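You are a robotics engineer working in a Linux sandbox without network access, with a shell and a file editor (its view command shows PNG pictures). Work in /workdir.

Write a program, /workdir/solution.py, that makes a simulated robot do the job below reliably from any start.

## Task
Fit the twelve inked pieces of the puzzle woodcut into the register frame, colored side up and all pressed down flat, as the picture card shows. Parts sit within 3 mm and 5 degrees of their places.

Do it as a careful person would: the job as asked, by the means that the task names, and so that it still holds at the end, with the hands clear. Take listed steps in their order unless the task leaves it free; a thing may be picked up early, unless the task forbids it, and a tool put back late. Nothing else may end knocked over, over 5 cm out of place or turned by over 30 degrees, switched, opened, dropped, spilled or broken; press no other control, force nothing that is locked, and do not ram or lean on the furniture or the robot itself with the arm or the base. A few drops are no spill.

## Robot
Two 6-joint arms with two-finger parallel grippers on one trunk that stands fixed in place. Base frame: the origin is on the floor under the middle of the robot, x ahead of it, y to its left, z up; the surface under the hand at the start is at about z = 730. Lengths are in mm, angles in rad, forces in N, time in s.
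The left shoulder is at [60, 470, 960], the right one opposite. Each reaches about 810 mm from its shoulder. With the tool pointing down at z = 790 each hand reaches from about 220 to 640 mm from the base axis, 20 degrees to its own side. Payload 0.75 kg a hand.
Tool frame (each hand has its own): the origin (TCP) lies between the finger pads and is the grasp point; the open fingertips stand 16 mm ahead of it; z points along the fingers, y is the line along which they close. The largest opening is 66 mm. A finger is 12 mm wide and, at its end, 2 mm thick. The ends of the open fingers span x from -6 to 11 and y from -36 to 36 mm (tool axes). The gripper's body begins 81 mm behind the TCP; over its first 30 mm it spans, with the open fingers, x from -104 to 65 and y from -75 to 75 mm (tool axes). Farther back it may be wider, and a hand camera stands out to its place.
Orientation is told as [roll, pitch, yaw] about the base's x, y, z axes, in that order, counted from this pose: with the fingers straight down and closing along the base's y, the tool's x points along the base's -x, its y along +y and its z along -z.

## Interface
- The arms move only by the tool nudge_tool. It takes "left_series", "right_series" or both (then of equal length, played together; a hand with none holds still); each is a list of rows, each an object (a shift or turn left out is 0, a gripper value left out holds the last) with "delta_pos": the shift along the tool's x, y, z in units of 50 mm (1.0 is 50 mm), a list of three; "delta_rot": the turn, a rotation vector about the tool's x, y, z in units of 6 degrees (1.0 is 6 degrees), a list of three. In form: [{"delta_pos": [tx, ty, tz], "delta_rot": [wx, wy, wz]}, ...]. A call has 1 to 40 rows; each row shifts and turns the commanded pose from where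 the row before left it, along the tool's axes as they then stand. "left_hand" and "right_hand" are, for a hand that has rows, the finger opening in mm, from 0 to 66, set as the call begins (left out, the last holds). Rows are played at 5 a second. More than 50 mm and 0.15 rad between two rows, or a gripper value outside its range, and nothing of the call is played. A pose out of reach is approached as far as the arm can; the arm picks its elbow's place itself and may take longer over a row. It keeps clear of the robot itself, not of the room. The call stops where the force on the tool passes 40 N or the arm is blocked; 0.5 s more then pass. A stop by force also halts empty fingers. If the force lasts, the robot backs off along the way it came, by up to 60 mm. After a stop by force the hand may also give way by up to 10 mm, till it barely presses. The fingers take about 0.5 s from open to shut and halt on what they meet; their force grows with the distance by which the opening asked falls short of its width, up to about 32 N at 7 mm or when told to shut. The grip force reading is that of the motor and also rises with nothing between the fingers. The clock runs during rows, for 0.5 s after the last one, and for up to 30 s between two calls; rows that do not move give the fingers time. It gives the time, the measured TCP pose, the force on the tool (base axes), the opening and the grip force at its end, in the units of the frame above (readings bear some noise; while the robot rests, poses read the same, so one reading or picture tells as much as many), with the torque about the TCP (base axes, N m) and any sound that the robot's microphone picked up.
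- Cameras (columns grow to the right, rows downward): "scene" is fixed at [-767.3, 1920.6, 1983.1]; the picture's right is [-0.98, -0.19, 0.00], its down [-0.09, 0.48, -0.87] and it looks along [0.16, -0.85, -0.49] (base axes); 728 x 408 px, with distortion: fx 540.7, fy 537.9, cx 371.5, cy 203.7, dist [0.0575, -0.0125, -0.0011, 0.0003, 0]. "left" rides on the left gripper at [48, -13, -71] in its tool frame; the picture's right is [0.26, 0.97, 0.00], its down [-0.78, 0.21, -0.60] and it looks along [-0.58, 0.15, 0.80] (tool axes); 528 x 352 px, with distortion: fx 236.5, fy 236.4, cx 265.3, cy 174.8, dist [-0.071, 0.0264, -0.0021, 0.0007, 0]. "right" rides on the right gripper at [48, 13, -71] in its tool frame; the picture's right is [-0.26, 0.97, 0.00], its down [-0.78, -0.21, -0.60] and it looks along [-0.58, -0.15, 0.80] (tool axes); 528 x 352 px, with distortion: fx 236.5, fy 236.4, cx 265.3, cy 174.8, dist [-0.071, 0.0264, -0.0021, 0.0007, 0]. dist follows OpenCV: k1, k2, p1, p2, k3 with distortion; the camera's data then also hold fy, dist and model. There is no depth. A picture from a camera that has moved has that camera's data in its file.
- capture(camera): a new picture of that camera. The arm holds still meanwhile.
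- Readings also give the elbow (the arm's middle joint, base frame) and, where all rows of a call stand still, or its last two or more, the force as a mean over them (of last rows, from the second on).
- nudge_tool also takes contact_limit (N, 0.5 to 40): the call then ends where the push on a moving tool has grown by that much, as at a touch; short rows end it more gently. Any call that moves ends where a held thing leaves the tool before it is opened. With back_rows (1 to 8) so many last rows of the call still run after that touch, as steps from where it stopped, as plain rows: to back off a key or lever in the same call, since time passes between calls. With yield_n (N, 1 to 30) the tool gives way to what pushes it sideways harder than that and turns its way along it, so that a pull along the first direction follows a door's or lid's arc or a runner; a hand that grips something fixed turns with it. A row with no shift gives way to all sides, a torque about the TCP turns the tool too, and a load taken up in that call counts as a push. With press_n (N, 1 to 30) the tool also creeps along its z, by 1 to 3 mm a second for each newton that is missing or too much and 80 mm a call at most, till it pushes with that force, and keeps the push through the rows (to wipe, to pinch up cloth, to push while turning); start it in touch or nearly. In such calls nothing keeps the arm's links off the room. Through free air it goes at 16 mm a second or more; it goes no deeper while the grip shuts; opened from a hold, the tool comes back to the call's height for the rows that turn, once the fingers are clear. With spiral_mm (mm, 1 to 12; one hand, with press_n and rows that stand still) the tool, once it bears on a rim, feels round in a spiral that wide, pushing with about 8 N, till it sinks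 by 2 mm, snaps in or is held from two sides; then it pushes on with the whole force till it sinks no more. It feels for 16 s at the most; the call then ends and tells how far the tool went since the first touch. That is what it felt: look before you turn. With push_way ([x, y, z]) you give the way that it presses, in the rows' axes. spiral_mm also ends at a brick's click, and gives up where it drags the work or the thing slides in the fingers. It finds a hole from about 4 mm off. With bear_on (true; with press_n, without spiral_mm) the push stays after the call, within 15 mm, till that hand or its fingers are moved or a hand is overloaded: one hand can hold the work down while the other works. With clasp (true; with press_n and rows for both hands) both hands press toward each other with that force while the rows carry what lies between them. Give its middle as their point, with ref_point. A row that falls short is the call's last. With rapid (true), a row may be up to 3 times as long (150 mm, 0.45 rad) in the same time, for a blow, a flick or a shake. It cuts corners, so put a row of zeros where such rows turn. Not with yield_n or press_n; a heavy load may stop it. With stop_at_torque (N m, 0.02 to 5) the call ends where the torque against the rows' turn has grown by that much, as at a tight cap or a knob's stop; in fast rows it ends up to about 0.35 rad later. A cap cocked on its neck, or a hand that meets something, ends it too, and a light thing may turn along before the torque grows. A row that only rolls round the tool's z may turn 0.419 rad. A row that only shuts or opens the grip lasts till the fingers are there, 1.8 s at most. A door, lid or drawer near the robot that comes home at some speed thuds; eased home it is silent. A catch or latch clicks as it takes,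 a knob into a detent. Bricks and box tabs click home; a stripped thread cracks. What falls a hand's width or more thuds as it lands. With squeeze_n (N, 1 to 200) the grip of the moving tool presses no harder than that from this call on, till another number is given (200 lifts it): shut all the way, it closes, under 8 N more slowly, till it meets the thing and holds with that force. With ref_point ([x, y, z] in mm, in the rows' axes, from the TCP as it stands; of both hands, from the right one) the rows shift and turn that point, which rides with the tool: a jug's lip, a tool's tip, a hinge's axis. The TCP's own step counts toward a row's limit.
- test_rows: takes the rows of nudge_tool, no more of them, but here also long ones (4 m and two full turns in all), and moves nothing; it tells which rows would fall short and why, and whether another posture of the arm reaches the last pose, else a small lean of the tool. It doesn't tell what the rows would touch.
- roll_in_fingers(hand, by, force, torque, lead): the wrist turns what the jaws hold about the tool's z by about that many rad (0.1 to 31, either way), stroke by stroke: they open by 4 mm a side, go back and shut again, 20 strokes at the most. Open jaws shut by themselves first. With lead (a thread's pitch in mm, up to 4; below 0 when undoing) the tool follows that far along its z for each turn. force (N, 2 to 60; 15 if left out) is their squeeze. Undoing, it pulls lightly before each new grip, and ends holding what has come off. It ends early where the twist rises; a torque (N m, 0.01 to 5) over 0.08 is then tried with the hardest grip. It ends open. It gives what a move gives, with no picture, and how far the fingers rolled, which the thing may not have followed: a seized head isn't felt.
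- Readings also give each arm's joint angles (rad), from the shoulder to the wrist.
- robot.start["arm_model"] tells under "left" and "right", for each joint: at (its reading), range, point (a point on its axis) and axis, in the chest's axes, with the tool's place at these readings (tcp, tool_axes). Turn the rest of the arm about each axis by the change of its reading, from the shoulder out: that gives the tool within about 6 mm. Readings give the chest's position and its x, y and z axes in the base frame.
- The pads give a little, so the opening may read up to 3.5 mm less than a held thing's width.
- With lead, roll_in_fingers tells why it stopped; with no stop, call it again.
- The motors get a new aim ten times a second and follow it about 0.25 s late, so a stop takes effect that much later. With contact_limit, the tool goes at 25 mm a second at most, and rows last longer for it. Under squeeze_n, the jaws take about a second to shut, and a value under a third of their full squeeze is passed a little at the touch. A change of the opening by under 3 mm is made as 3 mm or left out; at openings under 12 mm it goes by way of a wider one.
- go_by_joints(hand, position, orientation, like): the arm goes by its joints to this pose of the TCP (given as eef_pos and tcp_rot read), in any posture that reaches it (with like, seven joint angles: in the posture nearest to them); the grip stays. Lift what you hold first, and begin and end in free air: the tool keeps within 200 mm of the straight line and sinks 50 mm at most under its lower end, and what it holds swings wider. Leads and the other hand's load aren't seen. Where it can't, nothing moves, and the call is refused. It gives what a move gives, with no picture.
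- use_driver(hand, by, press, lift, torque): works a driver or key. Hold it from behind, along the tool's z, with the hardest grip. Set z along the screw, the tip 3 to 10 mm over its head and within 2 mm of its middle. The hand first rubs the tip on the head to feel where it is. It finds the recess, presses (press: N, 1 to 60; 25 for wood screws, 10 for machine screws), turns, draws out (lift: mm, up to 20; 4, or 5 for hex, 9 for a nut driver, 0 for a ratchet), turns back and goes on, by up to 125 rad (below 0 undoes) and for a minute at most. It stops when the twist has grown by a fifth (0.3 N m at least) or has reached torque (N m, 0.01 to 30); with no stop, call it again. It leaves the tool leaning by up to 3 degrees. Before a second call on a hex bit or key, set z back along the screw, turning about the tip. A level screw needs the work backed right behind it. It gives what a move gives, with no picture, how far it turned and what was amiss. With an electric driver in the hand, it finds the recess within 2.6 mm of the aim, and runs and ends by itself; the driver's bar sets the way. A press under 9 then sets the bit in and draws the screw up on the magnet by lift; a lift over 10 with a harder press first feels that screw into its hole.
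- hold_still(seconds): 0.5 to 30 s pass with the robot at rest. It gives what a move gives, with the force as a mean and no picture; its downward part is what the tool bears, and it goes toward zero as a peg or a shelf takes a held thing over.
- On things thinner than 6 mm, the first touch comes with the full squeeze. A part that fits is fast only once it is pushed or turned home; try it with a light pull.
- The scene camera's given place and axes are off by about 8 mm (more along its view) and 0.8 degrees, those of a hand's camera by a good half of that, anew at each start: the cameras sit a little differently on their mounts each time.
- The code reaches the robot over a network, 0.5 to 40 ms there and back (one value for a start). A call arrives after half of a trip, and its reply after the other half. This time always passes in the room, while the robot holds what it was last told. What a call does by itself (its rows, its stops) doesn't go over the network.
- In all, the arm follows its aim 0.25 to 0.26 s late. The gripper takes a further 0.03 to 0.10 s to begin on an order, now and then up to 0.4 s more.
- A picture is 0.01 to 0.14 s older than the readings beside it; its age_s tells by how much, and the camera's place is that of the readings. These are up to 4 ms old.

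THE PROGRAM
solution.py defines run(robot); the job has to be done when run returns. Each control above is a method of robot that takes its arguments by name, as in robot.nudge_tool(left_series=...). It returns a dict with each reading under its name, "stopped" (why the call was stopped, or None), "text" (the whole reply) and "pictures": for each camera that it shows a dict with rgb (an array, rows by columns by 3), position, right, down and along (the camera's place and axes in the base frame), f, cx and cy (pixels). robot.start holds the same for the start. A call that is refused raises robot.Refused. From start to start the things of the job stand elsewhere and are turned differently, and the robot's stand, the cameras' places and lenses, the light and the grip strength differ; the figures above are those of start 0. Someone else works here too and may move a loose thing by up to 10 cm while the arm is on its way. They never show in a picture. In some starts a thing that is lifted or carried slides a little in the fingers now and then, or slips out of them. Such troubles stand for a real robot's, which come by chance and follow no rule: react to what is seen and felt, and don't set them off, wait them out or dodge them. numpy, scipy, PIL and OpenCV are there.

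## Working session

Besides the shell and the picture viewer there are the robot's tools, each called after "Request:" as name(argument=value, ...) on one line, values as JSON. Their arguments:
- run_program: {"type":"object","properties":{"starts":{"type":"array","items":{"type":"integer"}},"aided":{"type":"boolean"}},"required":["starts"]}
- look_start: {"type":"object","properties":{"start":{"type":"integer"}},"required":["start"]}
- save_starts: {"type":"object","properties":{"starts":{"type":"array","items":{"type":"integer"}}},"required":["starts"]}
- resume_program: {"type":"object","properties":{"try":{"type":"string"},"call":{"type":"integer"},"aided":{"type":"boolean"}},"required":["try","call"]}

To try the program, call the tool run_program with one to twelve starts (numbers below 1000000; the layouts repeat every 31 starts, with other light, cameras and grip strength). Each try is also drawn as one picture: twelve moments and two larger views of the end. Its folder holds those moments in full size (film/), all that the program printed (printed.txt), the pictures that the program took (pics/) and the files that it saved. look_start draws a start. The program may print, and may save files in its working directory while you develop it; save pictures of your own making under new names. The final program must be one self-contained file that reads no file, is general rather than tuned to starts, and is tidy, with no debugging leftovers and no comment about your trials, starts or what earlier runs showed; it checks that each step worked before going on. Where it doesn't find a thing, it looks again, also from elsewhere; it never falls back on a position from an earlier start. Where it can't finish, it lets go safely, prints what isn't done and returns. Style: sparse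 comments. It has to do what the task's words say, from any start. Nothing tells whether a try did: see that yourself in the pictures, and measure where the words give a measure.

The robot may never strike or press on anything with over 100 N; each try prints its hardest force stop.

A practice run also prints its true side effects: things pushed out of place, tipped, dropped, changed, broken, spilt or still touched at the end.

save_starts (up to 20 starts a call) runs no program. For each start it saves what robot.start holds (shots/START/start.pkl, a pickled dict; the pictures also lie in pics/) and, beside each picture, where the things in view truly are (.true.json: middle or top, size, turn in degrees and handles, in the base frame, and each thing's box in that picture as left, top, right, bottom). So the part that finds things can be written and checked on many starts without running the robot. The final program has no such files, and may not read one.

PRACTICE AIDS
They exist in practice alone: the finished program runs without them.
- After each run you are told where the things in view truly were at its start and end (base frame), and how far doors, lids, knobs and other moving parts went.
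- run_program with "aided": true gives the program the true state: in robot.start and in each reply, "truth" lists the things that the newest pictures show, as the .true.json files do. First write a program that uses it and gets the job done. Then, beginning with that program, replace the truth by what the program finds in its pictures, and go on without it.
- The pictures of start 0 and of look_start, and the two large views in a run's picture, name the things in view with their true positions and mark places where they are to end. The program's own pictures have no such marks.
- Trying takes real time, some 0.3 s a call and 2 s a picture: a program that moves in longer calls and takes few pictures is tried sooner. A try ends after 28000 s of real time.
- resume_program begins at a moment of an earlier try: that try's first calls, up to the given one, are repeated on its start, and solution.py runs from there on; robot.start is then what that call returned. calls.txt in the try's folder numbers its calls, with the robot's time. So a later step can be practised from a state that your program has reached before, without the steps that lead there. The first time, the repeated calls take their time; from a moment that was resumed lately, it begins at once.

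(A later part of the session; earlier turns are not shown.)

```bash
cd /workdir && cat src/h_job*
```

```text
# ---------------------------------------------------------------- the job

CARRY, CRUISE = 40.0, 55.0
PRESS = 2.5
TRIES = 12
LEVELS = TABLE + np.array([0, FLOOR, THICK, FLOOR + THICK])


def view(hand, x, y, lean, z=1040):
    rotation = turn(2, -0.26 * SIDE[hand]) @ turn(1, -lean * DEG) @ DOWN
    return shift(x, y, z) @ rotation @ shift(-48, 13 * SIDE[hand], 71)


FAN = [(270, -14), (300, 2), (340, 16), (390, 28)]
SURVEY = {h: [view(h, x, a, lean) for x, lean in FAN] + [view(h, x, b, lean) for x, lean in FAN[::-1]]
          for h, a, b in (('left', 170, 430), ('right', -360, -100))}
CLOSER = {h: [view(h, x, y, lean, 950) for i, y in enumerate(ys)
              for x, lean in [(250, -16), (310, -10), (380, -4), (440, 6)][::(-1) ** i]]
          for h, ys in (('left', (60, 280, 500)), ('right', (-460, -280, -100)))}
SPOTS = lifted(np.array([(x, y) for i, y in enumerate(range(-380, 560, 150)) for x in range(260, 700, 130)[::(-1) ** i]]), TABLE + THICK)
SWEEPS = [((0, 0, 0), 150), ((45, 75, 0), 110), ((-30, -50, 0), 190)]
PARK = {h: shift(300, 430 * SIDE[h], 960) @ DOWN for h in HANDS}


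class Job(Planner):
    def __init__(self, robot):
        super().__init__(Eyes())
        self.robot = robot
        self.arms = {h: Arm(robot, h, self.model) for h in HANDS}
        self.arm = self.arms['right']
        self.mounted, self.unsure, self.tight = set(), set(), set()
        self.tries, self.nudges, self.last_trouble = Counter(), Counter(), None
        self.shunned = {n: np.zeros((2, len(self.grasps[n].cost))) for n in PIECES}

    # -- getting about

    def use(self, hand):
        """The arm to work with; the other one is parked first."""
        if self.arm.hand != hand:
            self.go(PARK[self.arm.hand])
            self.arm = self.arms[hand]
        return self.arm

    def go(self, tool, opening=0.0):
        arm, room = self.arm, Room(self.eyes)
        for name in self.model.holder:
            return arm.travel(tool, room, apply(inverse(arm.tool()) @ self.model.where(name), FOOT[name]), CARRY, 0)
        arm.travel(tool, room, finger_points(max(arm.width, opening)), CRUISE, opening)

    # -- looking

    def look(self):
        shot = self.arm.shoot()
        self.eyes.read(shot)
        for name in list(shot.seen):
            if name in self.unsure or (name != 'frame' and self.inside(name) and self.rail_gap(name) < -1.5):
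                self.accept(shot, name)
        return shot

    def accept(self, shot, name):
        """Takes a sighting as good. A piece that seems to lie level does so, unless it would then cut into a rail."""
        model, where = self.model, self.model.where(name)
        self.unsure.discard(name)
        level = LEVELS[np.abs(LEVELS - where[2, 3]).argmin()]
        if name not in model.holder and abs(where[2, 3] - level) < 2.5 and tilt_of(where) < 3.5 * DEG:
            model.rest(name, level)
        if self.inside(name) and self.rail_gap(name) < -1.5:
            if not self.eyes.refit(shot, name, spread(2, 3, 14, 2)) or self.inside(name):
                self.disturb([name], spread(1, 0, 0, 1))

    def disturb(self, names, cov):
        for name in names:
            self.model.loosen(name, cov)
            self.unsure.add(name)

    def survey(self, views):
        """Gives whether the frame was found and both cameras are placed on their hands."""
        for hand in ('right', 'left'):
            self.arms[hand].reset(backward(hand, views[hand][0]))
        shots = []
        for hand, arm in self.arms.items():
            for i, tool in enumerate(views[hand]):
                goal = backward(hand, tool)
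                arm.opening = 0.0 if i else 66.0
                arm.play(np.linspace(arm.q, goal, 3 + int(np.abs(goal - arm.q).max() / 0.1))[1:])
                if i in (0, 7) or hand not in self.mounted:
                    if arm.width < 60:
                        arm.grip(66)
                    if self.eyes.learn_mount(arm.shoot()):
                        self.mounted.add(hand)
                if arm.width > 3:
                    arm.grip(0)
                shots.append(arm.shoot())
        self.eyes.survey(shots)
        return 'frame' in self.model.base and len(self.mounted) == 2

    def inspect(self, point, distance):
        """Looks at a point from so far beyond the fingertips, if an arm can."""
        cost, hand, tool = self.stance(point, self.arm.hand, shift(0.27 * distance - 21, 0, -distance))
        if np.isfinite(cost):
            self.use(hand)
            self.go(tool)
            return self.look()

    def spot(self, shot, name, last):
        """Finds a piece in a picture, near the pose it last had."""
        eyes = self.eyes
        if name in self.model.base:
            self.model.forget(name)
        found = (eyes.discover([shot], name, last[:2, 3], 160, LEVELS, least=0.85)
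                 or eyes.refit(shot, name, spread(3, 4, 10, 5), [last])
                 or eyes.find_tipped(shot, name, last[:2, 3], 120))
        if not found or (tilt_of(self.model.where(name)) > 3.5 * DEG and not self.propped(name)):
            found = eyes.discover([shot], name, last[:2, 3], 160, LEVELS) or found
        if found:
            self.accept(shot, name)
        return found

    def revisit(self, name):
        """Looks for a piece where it was last and around there, then on the frame. Gives whether it is still known."""
        last = self.model.where(name)
        views = [(last, 90, 0), (last, 190, 0), (last, 130, 70), (last, 130, -70)]
        for where, distance, aside in views + [(self.model.where('frame'), 150, y) for y in (40, -40)]:
            shot = self.inspect(apply(where, MIDDLE[name]) + (0, aside, 0), distance)
            if shot and (name in shot.seen or self.spot(shot, name, where)) and name not in self.unsure:
                break
        self.unsure.discard(name)
        return name in self.model.base

    def locate(self, name):
        """Finds a piece again, if need be by sweeping the table, each time from other places."""
        if name in self.model.base and self.revisit(name):
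            return
        aside, distance = SWEEPS[self.tries[name] * len(SWEEPS) // TRIES % len(SWEEPS)]
        for point in SPOTS[::-SIDE[self.arm.hand]] + aside:
            shot = self.inspect(point, distance)
            for missing in PIECES:
                if shot and missing not in self.model.base and self.eyes.discover([shot], missing, heights=LEVELS):
                    self.unsure.add(missing)
            if name in self.model.base and self.revisit(name):
                return
        self.tries[name] += TRIES // len(SWEEPS)
        raise Trouble('it is not to be seen')

    def confirm(self, names):
        """Sees to it that these pieces have been seen since they were last touched."""
        for name in names:
            if name in self.unsure and name in self.model.base:
                self.locate(name)

    # -- handling

    def tool_for(self, name, where):
        return where @ inverse(self.model.where(name)) @ self.arm.tool()

    def at_home(self, name, offset):
        return self.tool_for(name, self.home(name) @ offset)

    def check_hold(self, name):
        if self.arm.width < 8:
            raise Trouble('it has slipped out')
        self.model.loosen(name, spread(0.3, 0.3, 0.7, 0.5))
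        shot = self.look()
        slips = spread(3, 2.5, 7, 6), spread(6, 3, 14, 15)
        if name not in shot.seen and not any(self.eyes.refit(shot, name, slip) for slip in slips):
            raise Trouble('it is not seen in the hand')

    def check_place(self, name):
        """Looks at the piece under the hand. Gives whether it lies as it was thought to."""
        model, eyes = self.model, self.eyes
        last = model.where(name)
        model.loosen(name, spread(1, 0, 0, 1))
        shot = self.look()
        if name not in shot.seen:
            if not self.spot(shot, name, last):
                model.put(name, last, spread(3, 0.5, 0.5, 3))
                self.unsure.add(name)
                return False
        elif tilt_of(last) < 2 * DEG:
            turned = eyes.search(shot, name, last[:2, 3], 10, yaw_of(last) + np.arange(36, 330, 9) * DEG, (last[2, 3],), 0.5)
            if turned and turned[0] > eyes.quality(shot, name, shot.seen[name], shot.free) + 0.03:
                eyes.adopt(shot, name, *turned[1:])
        change = inverse(last) @ model.where(name)
        return np.linalg.norm(change[:3, 3]) < 10 and np.linalg.norm(twist(change)[3:]) < 10 * DEG

    def pick(self, name, g):
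        """Gives False if the piece has to be planned for anew."""
        arm, model, grasps = self.arm, self.model, self.grasps[name]
        self.go(shift(z=HOVER + 12) @ model.where(name) @ grasps.tool[g], grasps.opening[g])
        if not self.check_place(name):
            return False
        tool = model.where(name) @ grasps.tool[g]
        self.disturb([name], spread(0.3, 0, 0, 0.3))
        for leeway in (2.2, 2.8, 3.4):
            arm.slide(shift(z=14) @ tool)
            down = arm.push(tool, DOWNWARD, 1.5, 3)
            if down and np.all(np.abs(arm.error(tool) @ tool[:3, :3]) < (leeway, leeway + 1, leeway)):
                break
        else:
            raise Trouble('the fingers do not get down')
        arm.grip(0)
        if not -6 < arm.width - grasps.width[g] < 4:
            raise Trouble('the grip is wrong')
        model.hand_over(name, arm.hand)
        model.loosen(name, spread(1.2, 0.5, 1.5, 3))
        arm.rise(max(TABLE + CARRY - model.where(name)[2, 3], 20))
        self.check_hold(name)
        return True

    def release(self, name, z):
        arm, model = self.arm, self.model
        arm.relax()
        model.hand_over(name, None)
        where = model.where(name)
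        model.base[name] = flat(*where[:2, 3], yaw_of(where), z)
        self.disturb([name], spread(1, 1.5, 2.5, 1.5))
        arm.grip(min(arm.width + 10, 66))
        arm.rise(HOVER + 6)
        self.look()

    def set_down(self, name, where):
        self.go(self.tool_for(name, shift(z=CARRY) @ where))
        self.check_hold(name)
        self.arm.slide(self.tool_for(name, shift(z=10) @ where))
        self.arm.slide(self.tool_for(name, where), False)
        self.release(name, TABLE)

    def put_aside(self, name):
        """Sets the held piece on the nearest free spot, level or else as it hangs."""
        arm, model, room = self.arm, self.model, Room(self.eyes)
        where, stages = model.where(name), self.stages(name, room)
        hanging = turn(2, -yaw_of(where)) @ pose(where[:3, :3])
        hanging = shift(z=-apply(hanging, FOOT[name])[:, 2].min()) @ hanging
        goals = np.r_[stages, stages @ hanging]
        cost = 3 * reach_cost(model, room, arm.hand, goals @ inverse(where) @ arm.tool(), arm.width)
        cost += np.linalg.norm(goals[:, :3] - where[:3], axis=1) @ (0.5, 0.5, -4, 0.01)
        if not np.isfinite(cost).any():
            raise Trouble('there is no room for it')
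        tool = self.tool_for(name, goals[cost.argmin()])
        self.go(shift(z=CARRY) @ tool)
        arm.slide(shift(z=10) @ tool)
        arm.slide(tool, False)
        self.release(name, TABLE)

    def neighbours(self, name):
        return [n for n in BORDERS[name] if self.inside(n)]

    def foot_height(self, name):
        return apply(self.offset(name), FOOT[name])[:, 2].max()

    def enter(self, name, way, slope, move):
        """Dips the held piece between its neighbours; tilted, it is pushed into its corner and then laid over."""
        arm, start = self.arm, dipped(name, way, slope, DIP, move)
        arm.slide(self.at_home(name, shift(z=12) @ start))
        self.check_hold(name)
        down = arm.push(self.at_home(name, start), DOWNWARD, 1.5, 2.5)
        if down and slope:
            corner = self.at_home(name, dipped(name, way, slope, DIP + 1.5, 1.3 * way))
            arm.push(corner, self.home(name)[:3, :2] @ way, 2.2, 3)
            for rub in (2 * way, -1.5 * way):
                tool = self.at_home(name, dipped(name, way, 3.5, DIP + 3.5, rub))
                arm.slide(tool, False)
                if arm.error(tool)[2] < 1.3:
                    break
        self.disturb(self.neighbours(name), spread(0.6, 0, 0, 0.6))
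        self.check_hold(name)
        if self.foot_height(name) < THICK - 1.5:
            return True
        if down and slope:
            arm.slide(self.at_home(name, dipped(name, way, slope / 2, DIP + 1, 0)), False)
        arm.rise(CARRY - FLOOR - self.offset(name)[2, 3])
        return False

    def seat(self, name):
        """Lowers the piece past the rails as far as the fingers allow; if it gets deep, it is packed outward."""
        arm, outward, tool = self.arm, self.outward(name), self.at_home(name, np.eye(4))
        fingers = apply(tool, np.concatenate([finger_points(arm.width + w) for w in (0, 6, 11)]))
        lowest = max(2.0, 0.3 - Room(self.eyes, margin=4).above(fingers).min())
        hangs = lowest > LIP - 4
        for margin in (1.8, 2.8, 3.8, 4.8):
            place = off_rail(name, np.zeros(2) if hangs else self.offset(name)[:2, 3], margin)
            if self.rail_gap(name) < 0.8:
                arm.slide(self.at_home(name, shift(*place, max(lowest, LIP + 2))), False)
            arm.push(self.at_home(name, shift(*place, max(lowest, LIP - 4))), DOWNWARD, 1.4, 2)
            self.check_hold(name)
            if self.foot_height(name) < LIP - 1.5 or (hangs and self.rail_gap(name) > 0.3):
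                break
        else:
            raise Trouble('it does not get past the rail')
        goal, slack, most = (place, 1.0, 1.5) if hangs else (2.6 * outward, 2.6 * np.linalg.norm(outward) + 0.3, 4)
        way = self.home(name)[:3, :2] @ (goal - self.offset(name)[:2, 3])
        tool = self.at_home(name, shift(*goal, lowest))
        if np.linalg.norm(way) > slack and arm.reaches(tool):
            arm.push(tool, unit(way), slack, most)
        self.disturb(self.neighbours(name), spread(0.6, 0, 0, 0.6))

    def insert(self, name):
        self.go(self.at_home(name, shift(z=CARRY - FLOOR)))
        tried = []
        while len(tried) < 7:
            self.check_hold(name)
            tried.append(self.entry(name, self.arm.hand, tried))
            if self.enter(name, *tried[-1]):
                self.seat(name)
                return self.release(name, TABLE + FLOOR)
        self.tight.add(name)
        raise Trouble('it does not go in')

    def press(self, name):
        """Presses a piece down with the shut fingertips: a tilted one on its high side, a stray one with a rub home."""
        model, spots = self.model, FACE[name][distance(OUTLINE[name], FACE[name]) < -7]
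        spot = spots[(apply(model.where(name), spots)[:, 2] - 0.03 * np.linalg.norm(spots - MIDDLE[name], axis=1)).argmax()]
        cost, hand, tool = self.stance(apply(model.where(name), spot), self.arm.hand)
        if not np.isfinite(cost):
            raise Trouble('it is out of reach')
        arm, touch = self.use(hand), inverse(model.where(name)) @ tool
        self.go(shift(z=HOVER) @ tool)
        self.look()
        where, sink = model.where(name), np.clip(self.foot_height(name), 0, 8)
        tool = pose(tool[:3, :3], (where @ touch)[:3, 3])
        stray = self.inside(name) and not self.near_home(name, 1.7, 3) and name not in self.unsure
        self.disturb(self.neighbours(name), spread(0.3 + 0.5 * stray, 0, 0, 0.3 + 0.5 * stray))
        self.disturb([name], spread(0.7 + stray, 0.3 + sink, 0.3 + 2 * sink, 0.7 + stray))
        # A pressing arm gives way outward.
        lean = shift(*PRESS * (DOWNWARD + 0.3 * unit((SHOULDER[hand] - tool[:3, 3]) * (1, 1, 0))))
        arm.slide(shift(z=8) @ tool)
        arm.push(shift(z=-sink) @ lean @ tool, DOWNWARD, PRESS + 0.8, 2)
        if stray:
            move = (self.home(name) - where)[:3, 3] * (1, 1, 0)
            goal = shift(*move) @ lean @ arm.tool()
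            goal[:3, :3] = turn(2, -yaw_of(self.offset(name)))[:3, :3] @ goal[:3, :3]
            arm.push(goal, unit(move), 0.5, 3)
        arm.relax()
        arm.rise(HOVER)

    def shove(self, name, hand, tool, point, out, move):
        """Pushes a piece along by its side with the shut fingertips."""
        arm, model, length = self.use(hand), self.model, np.linalg.norm(move)
        back, planned = shift(*STANDOFF * out), model.where(name)
        self.go(shift(z=HOVER + 12) @ back @ tool)
        if self.look().missed.get(name, 0) > 0.6:
            return self.disturb([name], spread(2, 0, 0, 2))
        change = apply(model.where(name) @ inverse(planned), point) - point
        tool, point = shift(*change) @ tool, point + change
        self.disturb([n for n in PIECES if self.inside(n) and self.on_frame(name)], spread(0.8, 0, 0, 0.8))
        self.disturb([name], spread(1 + length / 8, 0, 0, 1 + length / 4))
        arm.slide(shift(z=17) @ back @ tool)
        if not arm.push(back @ tool, DOWNWARD, 2.5, 2):
            raise Trouble('the fingers do not get down')
        arm.push(shift(*move) @ tool, move / length, 0.8, 2.5, 6)
        share = np.clip(arm.error(tool) @ move / length ** 2, 0, 0.6 if self.inside(name) else 1)
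        model.base[name] = self.pushed(name, point, share * move) @ inverse(model.where(name)) @ model.base[name]
        arm.slide(shift(*3 * out) @ arm.tool(), False)
        arm.rise(HOVER + 12)
        self.look()

    def shove_home(self, name, goal):
        """Gives whether there was a way to."""
        plan = self.way_home(name, goal, self.arm.hand)
        if plan:
            self.shove(name, *plan)
        return bool(plan)

    def make_room(self, name):
        """Pushes back the neighbours that stand into the piece's place or leave too tight a gap."""
        pushed = Counter()
        while True:
            self.confirm(self.neighbours(name))
            if any(self.on_frame(n) and not self.inside(n) for n in BORDERS[name] if self.tries[n] < TRIES):
                return
            least = 0.8 if name in self.tight or self.room_for(name) < 0.5 else -0.7
            near = [(self.clearance(name, n) + 1.5 * pushed[n], n) for n in self.neighbours(name) if pushed[n] < 2]
            if not near or min(near)[0] > least:
                return self.tight.discard(name)
            other = min(near)[1]
            pushed[other] += 1
            self.shove_home(other, 1.4 * self.outward(other))

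    def handle(self, name):
        if name in self.unsure or name not in self.model.base:
            self.locate(name)
        if self.inside(name):
            return
        if self.near_home(name, 12, 15) and self.nudges[name] < 3:
            self.nudges[name] += 1
            if self.nudges[name] == 2 or not self.shove_home(name, np.zeros(2)):
                self.press(name)
            return
        if not self.on_frame(name):
            self.make_room(name)
        if self.next_piece() != name:
            return
        plan = self.plan(name, self.shunned[name])
        shove = self.way_out(name, self.arm.hand) if plan is None or self.tries[name] < 3 else None
        if shove:
            self.nudges[name] = 0
            return self.shove(name, *shove)
        if plan is None:
            self.unsure.add(name)
            raise Trouble('there is no way to take it')
        hand, g, stage = plan
        self.use(hand)
        try:
            if self.pick(name, g):
                self.nudges[name] = 0
                self.insert(name) if stage is None else self.set_down(name, stage)
        except Trouble:
            kind = g - g % len(LEANS)
            self.shunned[name][HANDS.index(hand), kind:kind + len(LEANS)] += 2
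            raise

    def recover(self):
        """Leaves the hand empty, wherever a step broke off."""
        arm, model = self.arm, self.model
        for name in list(model.holder):
            if arm.width < 8:
                where = model.where(name)
                model.put(name, flat(*where[:2, 3], yaw_of(where), TABLE), spread(15, 0.1, 0.1, 15))
                self.unsure.add(name)
        if not model.holder and arm.width > 3 and arm.opening == 0:
            arm.grip(min(arm.width + 12, 66))
        if arm.lost:
            arm.regain()
        for name in list(model.holder):
            self.put_aside(name)

    def attempt(self, step, *arguments):
        """Runs a step; whatever goes wrong in it, the job goes on with an empty hand."""
        try:
            return step(*arguments)
        except Exception as trouble:
            self.last_trouble = trouble
        for _ in range(3):
            with suppress(Exception):
                return self.recover()

    def next_piece(self):
        """Pieces that are lost or lie about on the frame come first, troublesome ones last."""
        left = [n for n in ORDER if not self.inside(n) and self.tries[n] < TRIES]
        return min(left, key=lambda n: (not self.on_frame(n), n in self.model.base, self.tries[n] > 5), default=None)

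    def centre(self):
        """Takes up the play between the pieces where it has left one far from its place."""
        rubs = Counter()
        for _ in range(8):
            self.confirm(ORDER)
            off = [n for n in PIECES if self.inside(n) and not self.near_home(n, 2.2, 3.8)]
            if not off:
                return
            name = max(off, key=lambda n: np.hypot(*self.offset(n)[:2, 3]) - 0.4 * rubs[n])
            rubs[name] += 1
            self.press(name)

    def work(self):
        if not (self.survey(SURVEY) or self.survey(CLOSER) or 'frame' in self.model.base):
            raise Trouble('the frame is not to be seen')
        pressed = set()
        for _ in range(5):
            while name := self.next_piece():
                pressed.discard(name)
                self.attempt(self.handle, name)
                self.tries[name] += 1
            for name in ORDER:
                if self.inside(name) and name not in pressed:
                    self.attempt(self.press, name)
                    pressed.add(name)
            self.attempt(self.centre)
            if not self.next_piece() and not self.unsure:
                break

    def finish(self):
        """Takes the hand clear and tells what is not done."""
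        with suppress(Exception):
            if self.model.holder:
                self.release(*self.model.holder, TABLE)
        self.attempt(self.go, PARK[self.arm.hand])
        left = [n for n in PIECES if 'frame' not in self.model.base or not (self.inside(n) and self.near_home(n, 3, 5))]
        if left:
            print(f'Not in place: {", ".join(left)}. Last trouble: {self.last_trouble}')
        else:
            print('All twelve pieces lie in their places, pressed flat.')


def run(robot):
    job = Job(robot)
    job.attempt(job.work)
    job.finish()
```

```bash
cd /workdir && cat src/c_model.py src/d_eyes.py; cat dev/ed.py dev/build.sh dev/hook.py dev/n.sh dev/ev.sh dev/fin.sh
```

```text
# ---------------------------------------------------------------- what is known

BODIES = ['frame'] + PIECES
ARM_SPREAD = np.r_[np.array([1, 0.5, 0.5, 2.5, 1.8, 2.8]) * DEG, [3] * 3, [0.3 * DEG] * 3, [4] * 3, [0.4 * DEG] * 3]
WOBBLE = spread(0.35, 0.35, 0.1, 0.1)


class Model:
    """Kalman filter over the arms' errors and the poses of frame and pieces.

    An arm has joint offsets, a shoulder offset, a camera mount error and a small
    wobble that changes with posture. A body's origin is the middle of its foot.
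    """

    def __init__(self):
        self.arm = {h: 24 * i for i, h in enumerate(HANDS)}
        self.slot = {n: slice(48 + 6 * i, 54 + 6 * i) for i, n in enumerate(BODIES)}
        self.x = np.zeros(48 + 6 * len(BODIES))
        self.cov = np.zeros((len(self.x),) * 2)
        for i in self.arm.values():
            self.cov[i:i + 18, i:i + 18] = np.diag(ARM_SPREAD ** 2)
            self.cov[i + 18:i + 24, i + 18:i + 24] = WOBBLE
        self.q, self.mount, self.base, self.holder = {}, {}, {}, {}

    def follow(self, hand, q):
        if hand in self.q:
            moved = np.abs(q - self.q[hand]).max()
            keep = np.exp(-moved / 0.5) * (0.85 if moved > 0 else 1)
            w = slice(self.arm[hand] + 18, self.arm[hand] + 24)
            self.x[w] *= keep
            self.cov[w] *= keep
            self.cov[:, w] *= keep
            self.cov[w, w] += (1 - keep ** 2) * WOBBLE
        self.q[hand] = q

    def _errors(self, hand):
        x = self.x[self.arm[hand]:self.arm[hand] + 24]
        shoulder = pose(position=SHOULDER[hand])
        return x[:6], shoulder @ motion(x[6:12]) @ inverse(shoulder), motion(x[12:18]), motion(x[18:])

    def tool(self, hand, q=None):
        offsets, shoulder, _, wobble = self._errors(hand)
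        return shoulder @ forward(hand, (self.q[hand] if q is None else q) + offsets) @ wobble

    def joints_for(self, hand, tool):
        offsets, shoulder, _, wobble = self._errors(hand)
        return backward(hand, inverse(shoulder) @ tool @ inverse(wobble)) - offsets

    def lens(self, hand):
        return self.mount[hand] @ self._errors(hand)[2]

    def camera(self, hand):
        return self.tool(hand) @ self.lens(hand)

    def where(self, name):
        local = self.base[name] @ motion(self.x[self.slot[name]])
        return self.tool(self.holder[name]) @ local if name in self.holder else local

    def _tool_rate(self, hand):
        """World twist of the tool per unit of each state."""
        i = self.arm[hand]
        rate = np.zeros((6, len(self.x)))
        rate[:, i:i + 6] = forward(hand, self.q[hand] + self.x[i:i + 6], True)[1]
        rate[:, i + 6:i + 12] = adjoint(pose(position=SHOULDER[hand]))
        rate[:, i + 18:i + 24] = adjoint(self.tool(hand))
        return rate

    def sight(self, hand, name):
        """A body's (or the tool's) pose in the camera, and its own-axes rate per state."""
        i, camera = self.arm[hand], self.camera(hand)
        body = self.tool(hand) if name == 'tool' else self.where(name)
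        rate = np.zeros((6, len(self.x)))
        rate[:, i + 12:i + 18] = -adjoint(camera)
        if name != 'tool' and self.holder.get(name) != hand:
            rate -= self._tool_rate(hand)
        rate = adjoint(inverse(body)) @ rate
        if name != 'tool':
            rate[:, self.slot[name]] = np.eye(6)
        return inverse(camera) @ body, rate

    def doubt(self, hand, world):
        """Covariance of the camera's pose, in the axes of a pose in the world."""
        i = self.arm[hand]
        rate = self._tool_rate(hand)
        rate[:, i + 12:i + 18] = adjoint(self.camera(hand))
        rate = adjoint(inverse(world)) @ rate
        return rate @ self.cov @ rate.T

    def reopen(self):
        """Widens the belief again, so that the same pictures can be read from a better guess."""
        for i in self.arm.values():
            self.cov[i:i + 12, i:i + 12] += np.diag(ARM_SPREAD[:12] ** 2) / 25
        for name in self.base:
            self.loosen(name, spread(2, 0, 0, 1))

    def put(self, name, where, cov, held=False):
        """Sets a body's pose anew: in the world or, if it stays held, on the tool."""
        s = self.slot[name]
        if not held:
            self.holder.pop(name, None)
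        self.base[name] = where
        self.x[s] = self.cov[s] = self.cov[:, s] = 0
        self.cov[s, s] = cov

    def forget(self, name):
        self.put(name, None, 0)
        del self.base[name]

    def loosen(self, name, cov):
        self.cov[self.slot[name], self.slot[name]] += cov

    def rest(self, name, z):
        """Takes it as known that the piece lies level, with its foot at that height."""
        where, rows = self.where(name), self.slot[name].start + np.array([2, 3, 4])
        off = twist(inverse(where) @ flat(*where[:2, 3], yaw_of(where), z))[2:5]
        gain = self.cov[:, rows] @ np.linalg.inv(self.cov[np.ix_(rows, rows)] + spread(0, 0.1, 0.1, 0)[2:5, 2:5])
        self.x += gain @ off
        self.cov -= gain @ self.cov[rows]

    def hand_over(self, name, hand):
        """From now on the piece moves with that hand (None: with the table)."""
        s, world = self.slot[name], self.where(name)
        carrier = hand or self.holder[name]
        change = np.eye(len(self.x))
        change[s] += (-1 if hand else 1) * adjoint(inverse(world)) @ self._tool_rate(carrier)
        self.cov = change @ self.cov @ change.T
        self.x[s] = 0
        self.base[name] = inverse(self.tool(hand)) @ world if hand else world
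        if hand:
            self.holder[name] = hand
        else:
            del self.holder[name]

    def learn(self, shot, edges, fitted):
        """Iterated update from the edges of bodies, which were fitted at these poses in the camera."""
        start = self.x.copy()
        for again in (False, True, True):
            weight, pull = np.zeros_like(self.cov), np.zeros_like(self.x)
            for name in edges:
                seen, rate = self.sight(shot.hand, name)
                h, g = edges[name].equations(shot, seen, anchor=None if again else fitted[name])
                weight += rate.T @ h @ rate
                pull += rate.T @ g
            cov = np.linalg.solve(np.eye(len(start)) + self.cov @ weight, self.cov)
            self.x = start + cov @ (pull + weight @ (self.x - start))
        self.cov = (cov + cov.T) / 2


# ---------------------------------------------------------------- reading pictures

ALL_YAWS = np.arange(-180, 180, 9) * DEG
LEVEL = spread(15, 0.05, 0.03, 15)
# Share of an outline that is plain ink: carved lines and weak contrast break it.
PLAIN = {'grey': 0.84, 'blue': 0.85, 'red': 0.85, 'green': 0.92, 'teal': 0.95, 'brown': 0.95}
DISTINCT = ('frame', 'black', 'orange', 'pink', 'purple', 'yellow', 'green', 'brown')

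# The card's face in its own axes (x right, y up the slope), and the scale and middle of its drawing.
CARD_SLOPE = turn(0, 60.5 * DEG)
CARD_FACE = rectangle(210, 152) + (0, 152)
CARD_SCALE, CARD_MIDDLE = 1.74, np.array([0, 141])


class Eyes:
    """Keeps the model in step with what the pictures show."""

    def __init__(self):
        self.model = Model()
        self.table = {h: np.zeros((0, 3), np.float32) for h in HANDS}
        self.grey = {}
        self.card = None

    def prepare(self, shot):
        model, hand = self.model, shot.hand
        model.follow(hand, shot.q)
        shot.fingers = finger_mask(shot, model.lens(hand), shot.opening)
        shot.free = beside(shot.fingers)
        if len(self.table[hand]) < 3000:
            self.table[hand] = np.r_[self.table[hand], table_grey(shot, model.camera(hand))]
            self.grey[hand] = np.median(self.table[hand], 0) if len(self.table[hand]) else np.full(3, 175.0)

    def learn_mount(self, shot):
        """Places the camera on the tool by the outline of the open fingers."""
        model = self.model
        model.follow(shot.hand, shot.q)
        seen, edges = finger_edges(shot, model.lens(shot.hand))
        if edges.support(shot, seen) < 0.55:
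            return False
        model.learn(shot, {'tool': edges}, {'tool': seen})
        return True

    def clear_view(self, shot, name):
        """Where nothing that stands higher can hide the body."""
        model, mask = self.model, np.zeros_like(shot.fingers)
        level = model.where(name)[2, 3] if name in model.base else TABLE + FLOOR + THICK
        for other in PIECES:
            if other == name or other not in model.base or name in model.holder:
                continue
            if model.holder.get(other, shot.hand) == shot.hand and (
                    name == 'frame' or model.where(other)[2, 3] > level + 1.5 or other in model.holder):
                mask |= piece_mask(shot, model.sight(shot.hand, other)[0], other)
        return shot.free * beside(mask, 1)

    def quality(self, shot, name, fitted, free):
        if fitted is None:
            return 0
        colours, grey = shot.colours(fitted[0], FACE[name], free)[1], self.grey[shot.hand]
        if len(colours) < 8:
            return 0
        if name in ('grey', 'black'):
            inked = np.ptp(np.median(colours, 0) / grey) < 0.2
        else:
            shadows = (1, 1.4, 2) if np.linalg.norm(fitted[0][:3, 3]) < 1.5 * NEAR else (1,)
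            inked = np.any([ink_match(colours * k, grey, name) for k in shadows], 0).mean() > 0.3
        return fitted[1].support(shot, fitted[0]) / PLAIN.get(name, 1) if inked or name in self.model.holder else 0

    def share_in_view(self, shot, name, free):
        seen = self.model.sight(shot.hand, name)[0]
        camera = inverse(seen)[:3, 3]
        if np.linalg.norm(camera) > 480 or camera[2] - THICK < 0.3 * np.linalg.norm(camera):
            return 0
        points = np.concatenate([np.linspace(a, b, int(np.linalg.norm(b - a) / 4) + 1) for a, b in LINES[name]])
        return (shot.sample(free, shot.project(apply(seen, points))) > 0.99).mean()

    def signs(self, shot, name, free):
        """Evidence of a body's ink, leaving out the card and other pieces that are seen whole."""
        signs = evidence(shot, self.grey[shot.hand], name) * free
        for other, (seen, edges) in shot.seen.items():
            if other not in (name, 'frame') and edges.support(shot, seen) > 0.85:
                signs[piece_mask(shot, seen, other, THICK) > 0] = -1
        if self.card is not None:
            face = apply(inverse(self.model.camera(shot.hand)) @ self.card @ CARD_SLOPE, lifted(rim(CARD_FACE, 20), 0))
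            face = shot.project(face[face[:, 2] > 40])
            if len(face) > 2:
                cv2.fillConvexPoly(signs, cv2.convexHull(np.int32(face)), -1.0)
        return signs

    def search(self, shot, name, centre, radius, yaws=ALL_YAWS, heights=(TABLE,), least=0.7):
        """Looks for a level body by its colour. Gives (quality, foot height, pose in the camera, edges)."""
        model, hand = self.model, shot.hand
        camera, free = model.camera(hand), self.clear_view(shot, name)
        signs = self.signs(shot, name, free)
        best = None
        for z in heights:
            for world in candidates(shot, camera, name, signs, z, np.array(centre), radius, yaws):
                cov = LEVEL + model.doubt(hand, world)
                fitted = fit(shot, name, inverse(camera) @ world, cov, free, reaches=(5, 4, 3, 2))
                quality = self.quality(shot, name, fitted, free)
                if quality > 0.7 and fitted[1].visible >= least * fitted[1].total and (not best or quality > best[0]):
                    best = (quality, z) + fitted
        return best

    def track(self, shot, name, free):
        """Finds a known body near where it is expected. Gives (pose in the camera, edges) or None."""
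        model = self.model
        expected, rate = model.sight(shot.hand, name)
        cov = rate @ model.cov @ rate.T
        size = 100 if name == 'frame' else 30
        doubt = np.sqrt(np.trace(cov[:3, :3]) + size ** 2 * np.trace(cov[3:, 3:]))
        blur = doubt * shot.focal[0] / np.linalg.norm(expected[:3, 3])
        fitted = None
        if blur > 3.5 and name not in model.holder and tilt_of(model.where(name)) < 3 * DEG:
            world = model.where(name)
            yaws = yaw_of(world) + np.arange(-8, 9, 4) * DEG
            found = self.search(shot, name, world[:2, 3], 3 * doubt, yaws, (world[2, 3],), 0.45)
            fitted = found and found[2:]
        if not fitted and (blur < 5 or name != 'frame'):
            reaches = (3, 2, 2) if blur < 2 else (7, 5, 3, 2)
            fitted = fit(shot, name, expected, 2 * cov + spread(0.3, 0.2, 0.1, 0.3), free, reaches=reaches)
        if self.quality(shot, name, fitted, free) < (0.55 if blur < 2 or name in model.holder else 0.68):
            return None
        h, g = fitted[1].equations(shot, fitted[0])
        step = twist(inverse(expected) @ fitted[0]) + np.linalg.solve(h + np.diag([1e-3] * 3 + [1] * 3), g)
        surprise = step @ np.linalg.solve(np.eye(6) + h @ (cov + spread(0.15, 0.15, 0.05, 0.1)), h @ step)
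        return fitted if surprise < 30 else None

    def refit(self, shot, name, cov, around=None, tries=40):
        """Tries many poses around the expected one (or these), for a piece that has slid or tipped."""
        model, free, best = self.model, self.clear_view(shot, name), (0.72, None)
        camera, top = model.camera(shot.hand), shift(z=THICK)
        steps = np.random.default_rng(0).normal(size=(tries, 6)) * np.sqrt(np.diag(cov))
        for step, world in product(np.r_[np.zeros((1, 6)), steps], around or [model.where(name)]):
            expected = inverse(camera) @ world
            fitted = fit(shot, name, expected @ top @ motion(step) @ inverse(top), cov, free, expected, (9, 6, 4, 3, 2))
            quality = self.quality(shot, name, fitted, free)
            if quality > best[0] and fitted[1].visible > (0.3 if name in model.holder else 0.5) * fitted[1].total:
                best = quality, fitted
            if best[0] > 0.92:
                break
        if best[1] is None:
            return False
        seen, edges = best[1]
        model.put(name, (model.lens(shot.hand) if name in model.holder else camera) @ seen, cov, name in model.holder)
        model.learn(shot, {name: edges}, {name: seen})
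        shot.seen[name] = best[1]
        return True

    def find_tipped(self, shot, name, centre, radius):
        """Looks for a piece that may lie on other things, level or not."""
        signs = self.signs(shot, name, shot.free)
        around = candidates(shot, self.model.camera(shot.hand), name, signs, TABLE + 14, centre, radius, ALL_YAWS, 0.35)
        return bool(around) and self.refit(shot, name, spread(4, 9, 13, 8), around)

    def read(self, shot):
        """Updates the model from a picture. Notes in the shot what was seen and what was missed."""
        model = self.model
        self.prepare(shot)
        shot.seen, shot.missed = {}, {}
        for name in list(model.base):
            if model.holder.get(name, shot.hand) != shot.hand or self.share_in_view(shot, name, shot.free) < 0.1:
                continue
            free = self.clear_view(shot, name)
            share = self.share_in_view(shot, name, free)
            if share > (0.1 if name == 'frame' else 0.3):
                fitted = self.track(shot, name, free)
                if fitted:
                    shot.seen[name] = fitted
                else:
                    shot.missed[name] = share
        model.learn(shot, {n: f[1] for n, f in shot.seen.items()}, {n: f[0] for n, f in shot.seen.items()})

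    def discover(self, shots, name, centre=(470, 60), radius=620, heights=(TABLE,), farthest=520, least=0.7):
        """Searches pictures for a body and takes the pose on which they agree best."""
        model, found = self.model, []
        yaws = (-90 + np.arange(-40, 41, 4)) * DEG if name == 'frame' else ALL_YAWS
        for shot in shots:
            model.follow(shot.hand, shot.q)
            hit = self.search(shot, name, centre, radius, yaws, heights, 0.45 if name == 'frame' else 0.7)
            if hit and hit[0] > least and np.linalg.norm(hit[2][:3, 3]) < farthest:
                worth = (hit[0] - 0.65) / np.sum(hit[2][:3, 3] ** 2)
                found.append((worth, model.camera(shot.hand) @ hit[2], shot) + hit[1:])
        if not found:
            return False

        def backing(one):
            return one[0] + sum(o[0] for o in found if np.linalg.norm(o[1][:2, 3] - one[1][:2, 3]) < 20
                                and abs(wrap(yaw_of(o[1]) - yaw_of(one[1]))) < 0.25)

        _, _, shot, *hit = max(found, key=backing)
        self.adopt(shot, name, *hit)
        return True

    def adopt(self, shot, name, z, seen, edges):
        """Takes a level body into the model as a search has found it."""
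        model = self.model
        model.follow(shot.hand, shot.q)
        world = model.camera(shot.hand) @ seen
        model.put(name, flat(*world[:2, 3], yaw_of(world), z), spread(60, 0.05 if z == TABLE else 0.4, 0.03, 60))
        model.learn(shot, {name: edges}, {name: seen})
        shot.seen[name] = seen, edges
        shot.missed.pop(name, None)

    def find_card(self, shots):
        """Places the picture card by the colours of its drawing."""
        model, views = self.model, []
        names = ('teal', 'blue', 'yellow', 'green', 'pink', 'purple', 'orange', 'brown')
        for shot in shots:
            model.follow(shot.hand, shot.q)
            views.append((shot, inverse(model.camera(shot.hand)),
                          [evidence(shot, self.grey[shot.hand], n) * shot.free for n in names]))
        spots = []
        for n in names:
            drawn = (HOME[n] + FACE[n][::len(FACE[n]) // 9, :2]) * CARD_SCALE + CARD_MIDDLE
            spots.append(apply(CARD_SLOPE, lifted(drawn, 0)))
        frame = model.where('frame')
        best = np.r_[frame[:2, 3] + (250, 0), -90 * DEG]
        for spans, steps in (((130, 240, 28), (13, 20, 7)), ((12, 16, 6), (4, 4, 2))):
            ranges = [np.arange(-a, a + 0.1, b) for a, b in zip(spans, steps)]
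            trials = best + np.stack(np.meshgrid(*ranges), -1).reshape(-1, 3) * (1, 1, DEG)
            poses = np.array([flat(*t, TABLE) for t in trials])
            score = np.zeros(len(trials))
            for i, points in enumerate(spots):
                world = points @ poses[:, :3, :3].transpose(0, 2, 1) + poses[:, None, :3, 3]
                for shot, back, signs in views:
                    score += np.maximum(shot.sample(signs[i], shot.project(apply(back, world))), -0.2).sum(1)
            best = trials[score.argmax()]
        self.card = flat(*best, TABLE) if score.max() > 25 else None

    def survey(self, shots):
        """Calibrates on the most distinct things, then looks for all that is still unknown."""
        model = self.model
        for shot in shots:
            self.prepare(shot)
        if self.card is None:
            for shot in shots:
                self.read(shot)
                for name in DISTINCT:
                    if name not in model.base:
                        self.discover([shot], name, farthest=430)
            model.reopen()
        for shot in shots:
            self.read(shot)
        if 'frame' not in model.base:
            self.discover(shots, 'frame')
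        if self.card is None and 'frame' in model.base:
            self.find_card(shots)
        for name in PIECES:
            if name in model.base and sum(1 if name in s.seen else -int(s.missed.get(name, 0) > 0.9) for s in shots) < 0:
                model.forget(name)
            if name not in model.base:
                self.discover(shots, name)
def sub(path, old, new, n=1):
    path='/workdir/'+path; s=open(path).read(); assert s.count(old)>=1, (path, old); open(path,'w').write(s.replace(old,new) if n==0 else s.replace(old,new,n))
def between(path, a, b, new):
    path='/workdir/'+path; s=open(path).read(); i=s.index(a); j=s.index(b,i) if b else len(s); open(path,'w').write(s[:i]+new+s[j:])
A,BE,BF,C,D,E,F,G,H=['src/'+n+'.py' for n in 'a_base b_edges b_find c_model d_eyes e_plan f_arm g_job h_job'.split()];K='dev/hook.py'
#!/bin/bash
# usage: build.sh [final | extra hook files...]
cd /workdir
if [ "$1" = final ]; then cat src/*.py > solution.py; else cat src/*.py dev/hook.py "$@" > solution.py; fi
python -m py_compile solution.py && wc -l solution.py; rm -rf __pycache__


# ---- development hooks (not in the final file)
import pickle, time, traceback, copy
np.set_printoptions(precision=1, suppress=True, linewidth=170, sign=" ")
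LOG = []; TRUTH = {}; DEV = dict(pics=0, calls=0, clock=0)
class Tap:
    def __init__(s, r): s.r = r; s.start = r.start; s.Refused = r.Refused
    def __getattr__(s, k):
        f = getattr(s.r, k)
        def g(**a):
            out = f(**a); DEV['calls'] += 1
            DEV['clock'] = out.get('clock', DEV['clock'])
            DEV['truth'] = {t['name'].split()[0]: t for t in out.get('truth') or []}
            if k == 'capture': DEV['pic'] = out['pictures'][a['camera']]; DEV['pics'] += 1; TRUTH.update(DEV['truth'])
            else:
                DEV['reply'] = {x: y for x, y in out.items() if x not in ('truth', 'pictures')}
                if out['stopped'] or 'reach' in out['text']: say('!!', out['stopped'], [l for l in out['text'].split('\n') if 'reach' in l])
            return out
        return g
def say(*a):
    with open('notes.txt', 'a') as f: print(f"[{DEV['calls']} p{DEV['pics']} {DEV['clock']:.0f}s]", *a, file=f)
def wrap_method(cls, name, after=None, before=None):
    f = getattr(cls, name)
    def g(self, *a, **k):
        pre = before(self, *a, **k) if before else None
        out = f(self, *a, **k)
        if after: after(self, out, pre, *a, **k)
        return out
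    setattr(cls, name, g)
def six(m): return np.r_[m[:3, 3], twist(m)[3:] / DEG]
def _shot(arm, shot, pre):
    p = dict(DEV['pic']); p['rgb'] = cv2.imencode('.png', p['rgb'], [cv2.IMWRITE_PNG_COMPRESSION, 1])[1]
    m = arm.model
    LOG.append(dict(kind='pic', n=DEV['pics'], call=DEV['calls'], h=arm.hand, pic=p, q=arm.q, width=arm.width, truth=DEV['truth'],
                    model=dict(x=m.x.copy(), cov=m.cov.astype(np.float32), q=dict(m.q), base=dict(m.base), holder=dict(m.holder), mount=m.mount),
                    grey=dict(DEV['job'].eyes.grey), card=DEV['job'].eyes.card))
wrap_method(Arm, 'shoot', _shot)
def _play(arm, out, pre, path, free=True):
    LOG.append(dict(kind='play', call=DEV['calls'], h=arm.hand, start=pre[0], lead=pre[1], path=np.array(path), free=free, aim=arm.aim, q=arm.q, s=DEV['reply']))
wrap_method(Arm, 'play', _play, lambda arm, *a, **k: (arm.q, arm.lead.copy()))
wrap_method(Arm, 'slide', lambda arm, out, pre, tool, free=True, *a, **k: say('    slide', '' if free else 'C', 'by', apply(tool, TIP) - pre, 'err', arm.error(tool), 'F', DEV['reply'][arm.hand + '_ft_force']), lambda arm, *a, **k: apply(arm.tool(), TIP))
wrap_method(Arm, 'travel', lambda arm, out, pre, tool, *a: say('    travel', arm.hand, 'err', arm.error(tool), 'q', arm.q.round(2).tolist()))
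wrap_method(Arm, 'grip', lambda arm, out, pre, o: say('    grip', round(o, 1), '->', arm.width, DEV['reply'][arm.hand + '_grip_force']))
def _look(job, shot, pre):
    LOG[-1]['after'] = {n: job.model.where(n) for n in job.model.base}
    say('  look', shot.hand, 'seen', ' '.join(shot.seen), '| missed', {n: round(float(v), 2) for n, v in shot.missed.items()})
wrap_method(Job, 'look', _look)
def tr(n):
    t = DEV['truth'].get(n)
    return '' if not t else f"true {np.array(t['centre'])} yaw {t['yaw']} tilt {t.get('tilt')}"
def at(job, n):
    if n not in job.model.base: return 'unknown'
    return f"off {six(job.offset(n))}" if job.on_frame(n) else f"at {six(job.model.where(n))}"
wrap_method(Job, 'check_hold', lambda job, out, pre, name: say('  hold', name, 'change', six(inverse(pre) @ job.model.where(name)), at(job, name), tr(name)), lambda job, name: job.model.where(name))
for _k in ('refit', 'find_tipped'): wrap_method(Eyes, _k, lambda e, out, pre, shot, name, *a, _k=_k: say('  ' + _k, name, out))
wrap_method(Job, 'enter', lambda job, out, pre, name, way, slope, move: say('  IN' if out else '  OUT', name, 'way', round(np.arctan2(way[1], way[0]) / DEG) if slope else 'flat', move, 'room', pre, at(job, name), 'foot', round(job.foot_height(name), 1)), lambda job, name, *a: round(float(job.room_for(name)), 1))
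def _plan(job, out, pre, name, *a):
    if out is None: return say('PLAN', name, None)
    h, g, st = out[:3]; G = job.grasps[name]
    say('PLAN', name, h, 'g', g, 'cost', G.cost[g].round(1), 'w', G.width[g].round(1), 'lean', round(LEANS[g % len(LEANS)] / DEG), at(job, name), 'stage', None if st is None else st[:2, 3])
wrap_method(Job, 'plan', _plan)
wrap_method(Job, 'release', lambda job, out, pre, name, *a: say('  RELEASED', name, at(job, name), 'unsure' * (name in job.unsure), tr(name), *[f'TIPPED {n} {t["tilt"]}' for n, t in DEV['truth'].items() if n in PIECES and t.get('tilt', 0) > 2]))
wrap_method(Job, 'release', None, lambda job, name, *a: say('  letting', name, at(job, name)))
wrap_method(Job, 'spot', lambda job, out, pre, shot, name, *a: say('  SPOT', name, out, at(job, name), tr(name)))
wrap_method(Job, 'check_place', lambda job, out, pre, name: say('  place' if out else '  MOVED', name, at(job, name), tr(name)))
wrap_method(Job, 'locate', lambda job, out, pre, name: say('  located', name, at(job, name), tr(name)))
wrap_method(Job, 'press', None, lambda job, name: say('PRESS', name, at(job, name)))
wrap_method(Job, 'shove', lambda job, out, pre, name, hand, tool, p, o, move: say('  shoved', name, 'by', job.model.where(name)[:3, 3] - pre if name in job.model.base else None, at(job, name), 'unsure' * (name in job.unsure), *[f'TIPPED {n} {t["tilt"]}' for n, t in DEV['truth'].items() if n in PIECES and t.get('tilt', 0) > 2]),
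            lambda job, name, hand, tool, p, o, move: (say('SHOVE', name, hand, move, at(job, name)), job.model.where(name)[:3, 3])[1])
wrap_method(Job, 'way_home', lambda job, out, pre, name, goal, stay: say('  way_home', name, at(job, name), 'goal', goal, bool(out)))
def _guard(f):
    def g(self, *a, **k):
        try: return f(self, *a, **k)
        except Trouble: raise
        except Exception:
            say('EXCEPTION', traceback.format_exc()); raise
    return g
for _k in ('handle', 'press', 'centre', 'work', 'recover'): setattr(Job, _k, _guard(getattr(Job, _k)))
wrap_method(Job, 'put_aside', None, lambda job, name: say('ASIDE', name))
wrap_method(Job, 'survey', lambda job, *a: say('SURVEY: missing', [n for n in BODIES if n not in job.model.base]))
Trouble.__init__ = lambda s, m: (Exception.__init__(s, m), say('TROUBLE', m))[0]
_init = Job.__init__
def _job_init(self, robot): DEV['job'] = self; _init(self, robot)
Job.__init__ = _job_init
_run = run
def run(robot):
    t0 = time.process_time()
    try:
        _run(Tap(robot))
    except Exception:
        print(traceback.format_exc()[-700:]); say(traceback.format_exc())
    job = DEV['job']
    if 'frame' in job.model.base:
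        for n in PIECES:
            if n in job.model.base: say('end', n, at(job, n))
    ev = [l.split('] ')[1].split()[0] for l in open('notes.txt') if '] ' in l and l.startswith('[')]
    print({k: v for k, v in Counter(ev).items() if k.isupper()}, 'inside', sum(map(job.inside, PIECES)))
    print('clock', DEV['clock'], 'calls', DEV['calls'], 'pics', DEV['pics'], 'cpu', round(time.process_time() - t0))
    pickle.dump(LOG, open('log.pkl', 'wb'))
#!/bin/bash
# n.sh RUN call0 call1 [grep -v pattern]
awk -v a=$2 -v b=$3 '{c=substr($1,2)+0; if(c>=a&&c<=b)print}' /workdir/runs/$1*/notes.txt | grep -vE "${4:-^$}" | sed -E 's/ +/ /g; s/\[ /[/g; s/ \]/]/g; s/-0\. /0 /g; s/\. / /g; s/ [0-9]+s\]/]/; s/ \| missed \{\}//' | cut -c1-170
#!/bin/bash
# ev.sh RUN [pattern]
grep -E "${2:-TROUBLE|ASIDE|SPOT|MOVED|SHOVE|shoved|OUT|TIPPED|EXCEPTION|!!|SURVEY|Error|located}" /workdir/runs/$1*/notes.txt -h | sed -E 's/ +/ /g; s/\[ /[/g; s/ \]/]/g; s/-0\. /0 /g; s/\. / /g; s/ [0-9]+s\]/]/; s/ tilt None//' | cut -c1-170
#!/bin/bash
for d in /workdir/runs/$1*; do echo -n "$(basename $d) "; grep -E "^\[.*\] end" $d/notes.txt | sed -E 's/.*end //; s/off//; s/\[/ /; s/\]//' | awk '{r=sqrt($2*$2+$3*$3); if(r>m){m=r;n=$1}; y=$7<0?-$7:$7; if(y>w)w=y; if($4>z)z=$4} END {printf "max off %.1f %s yaw %.1f z %.1f\n", m,n,w,z}'; done
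```

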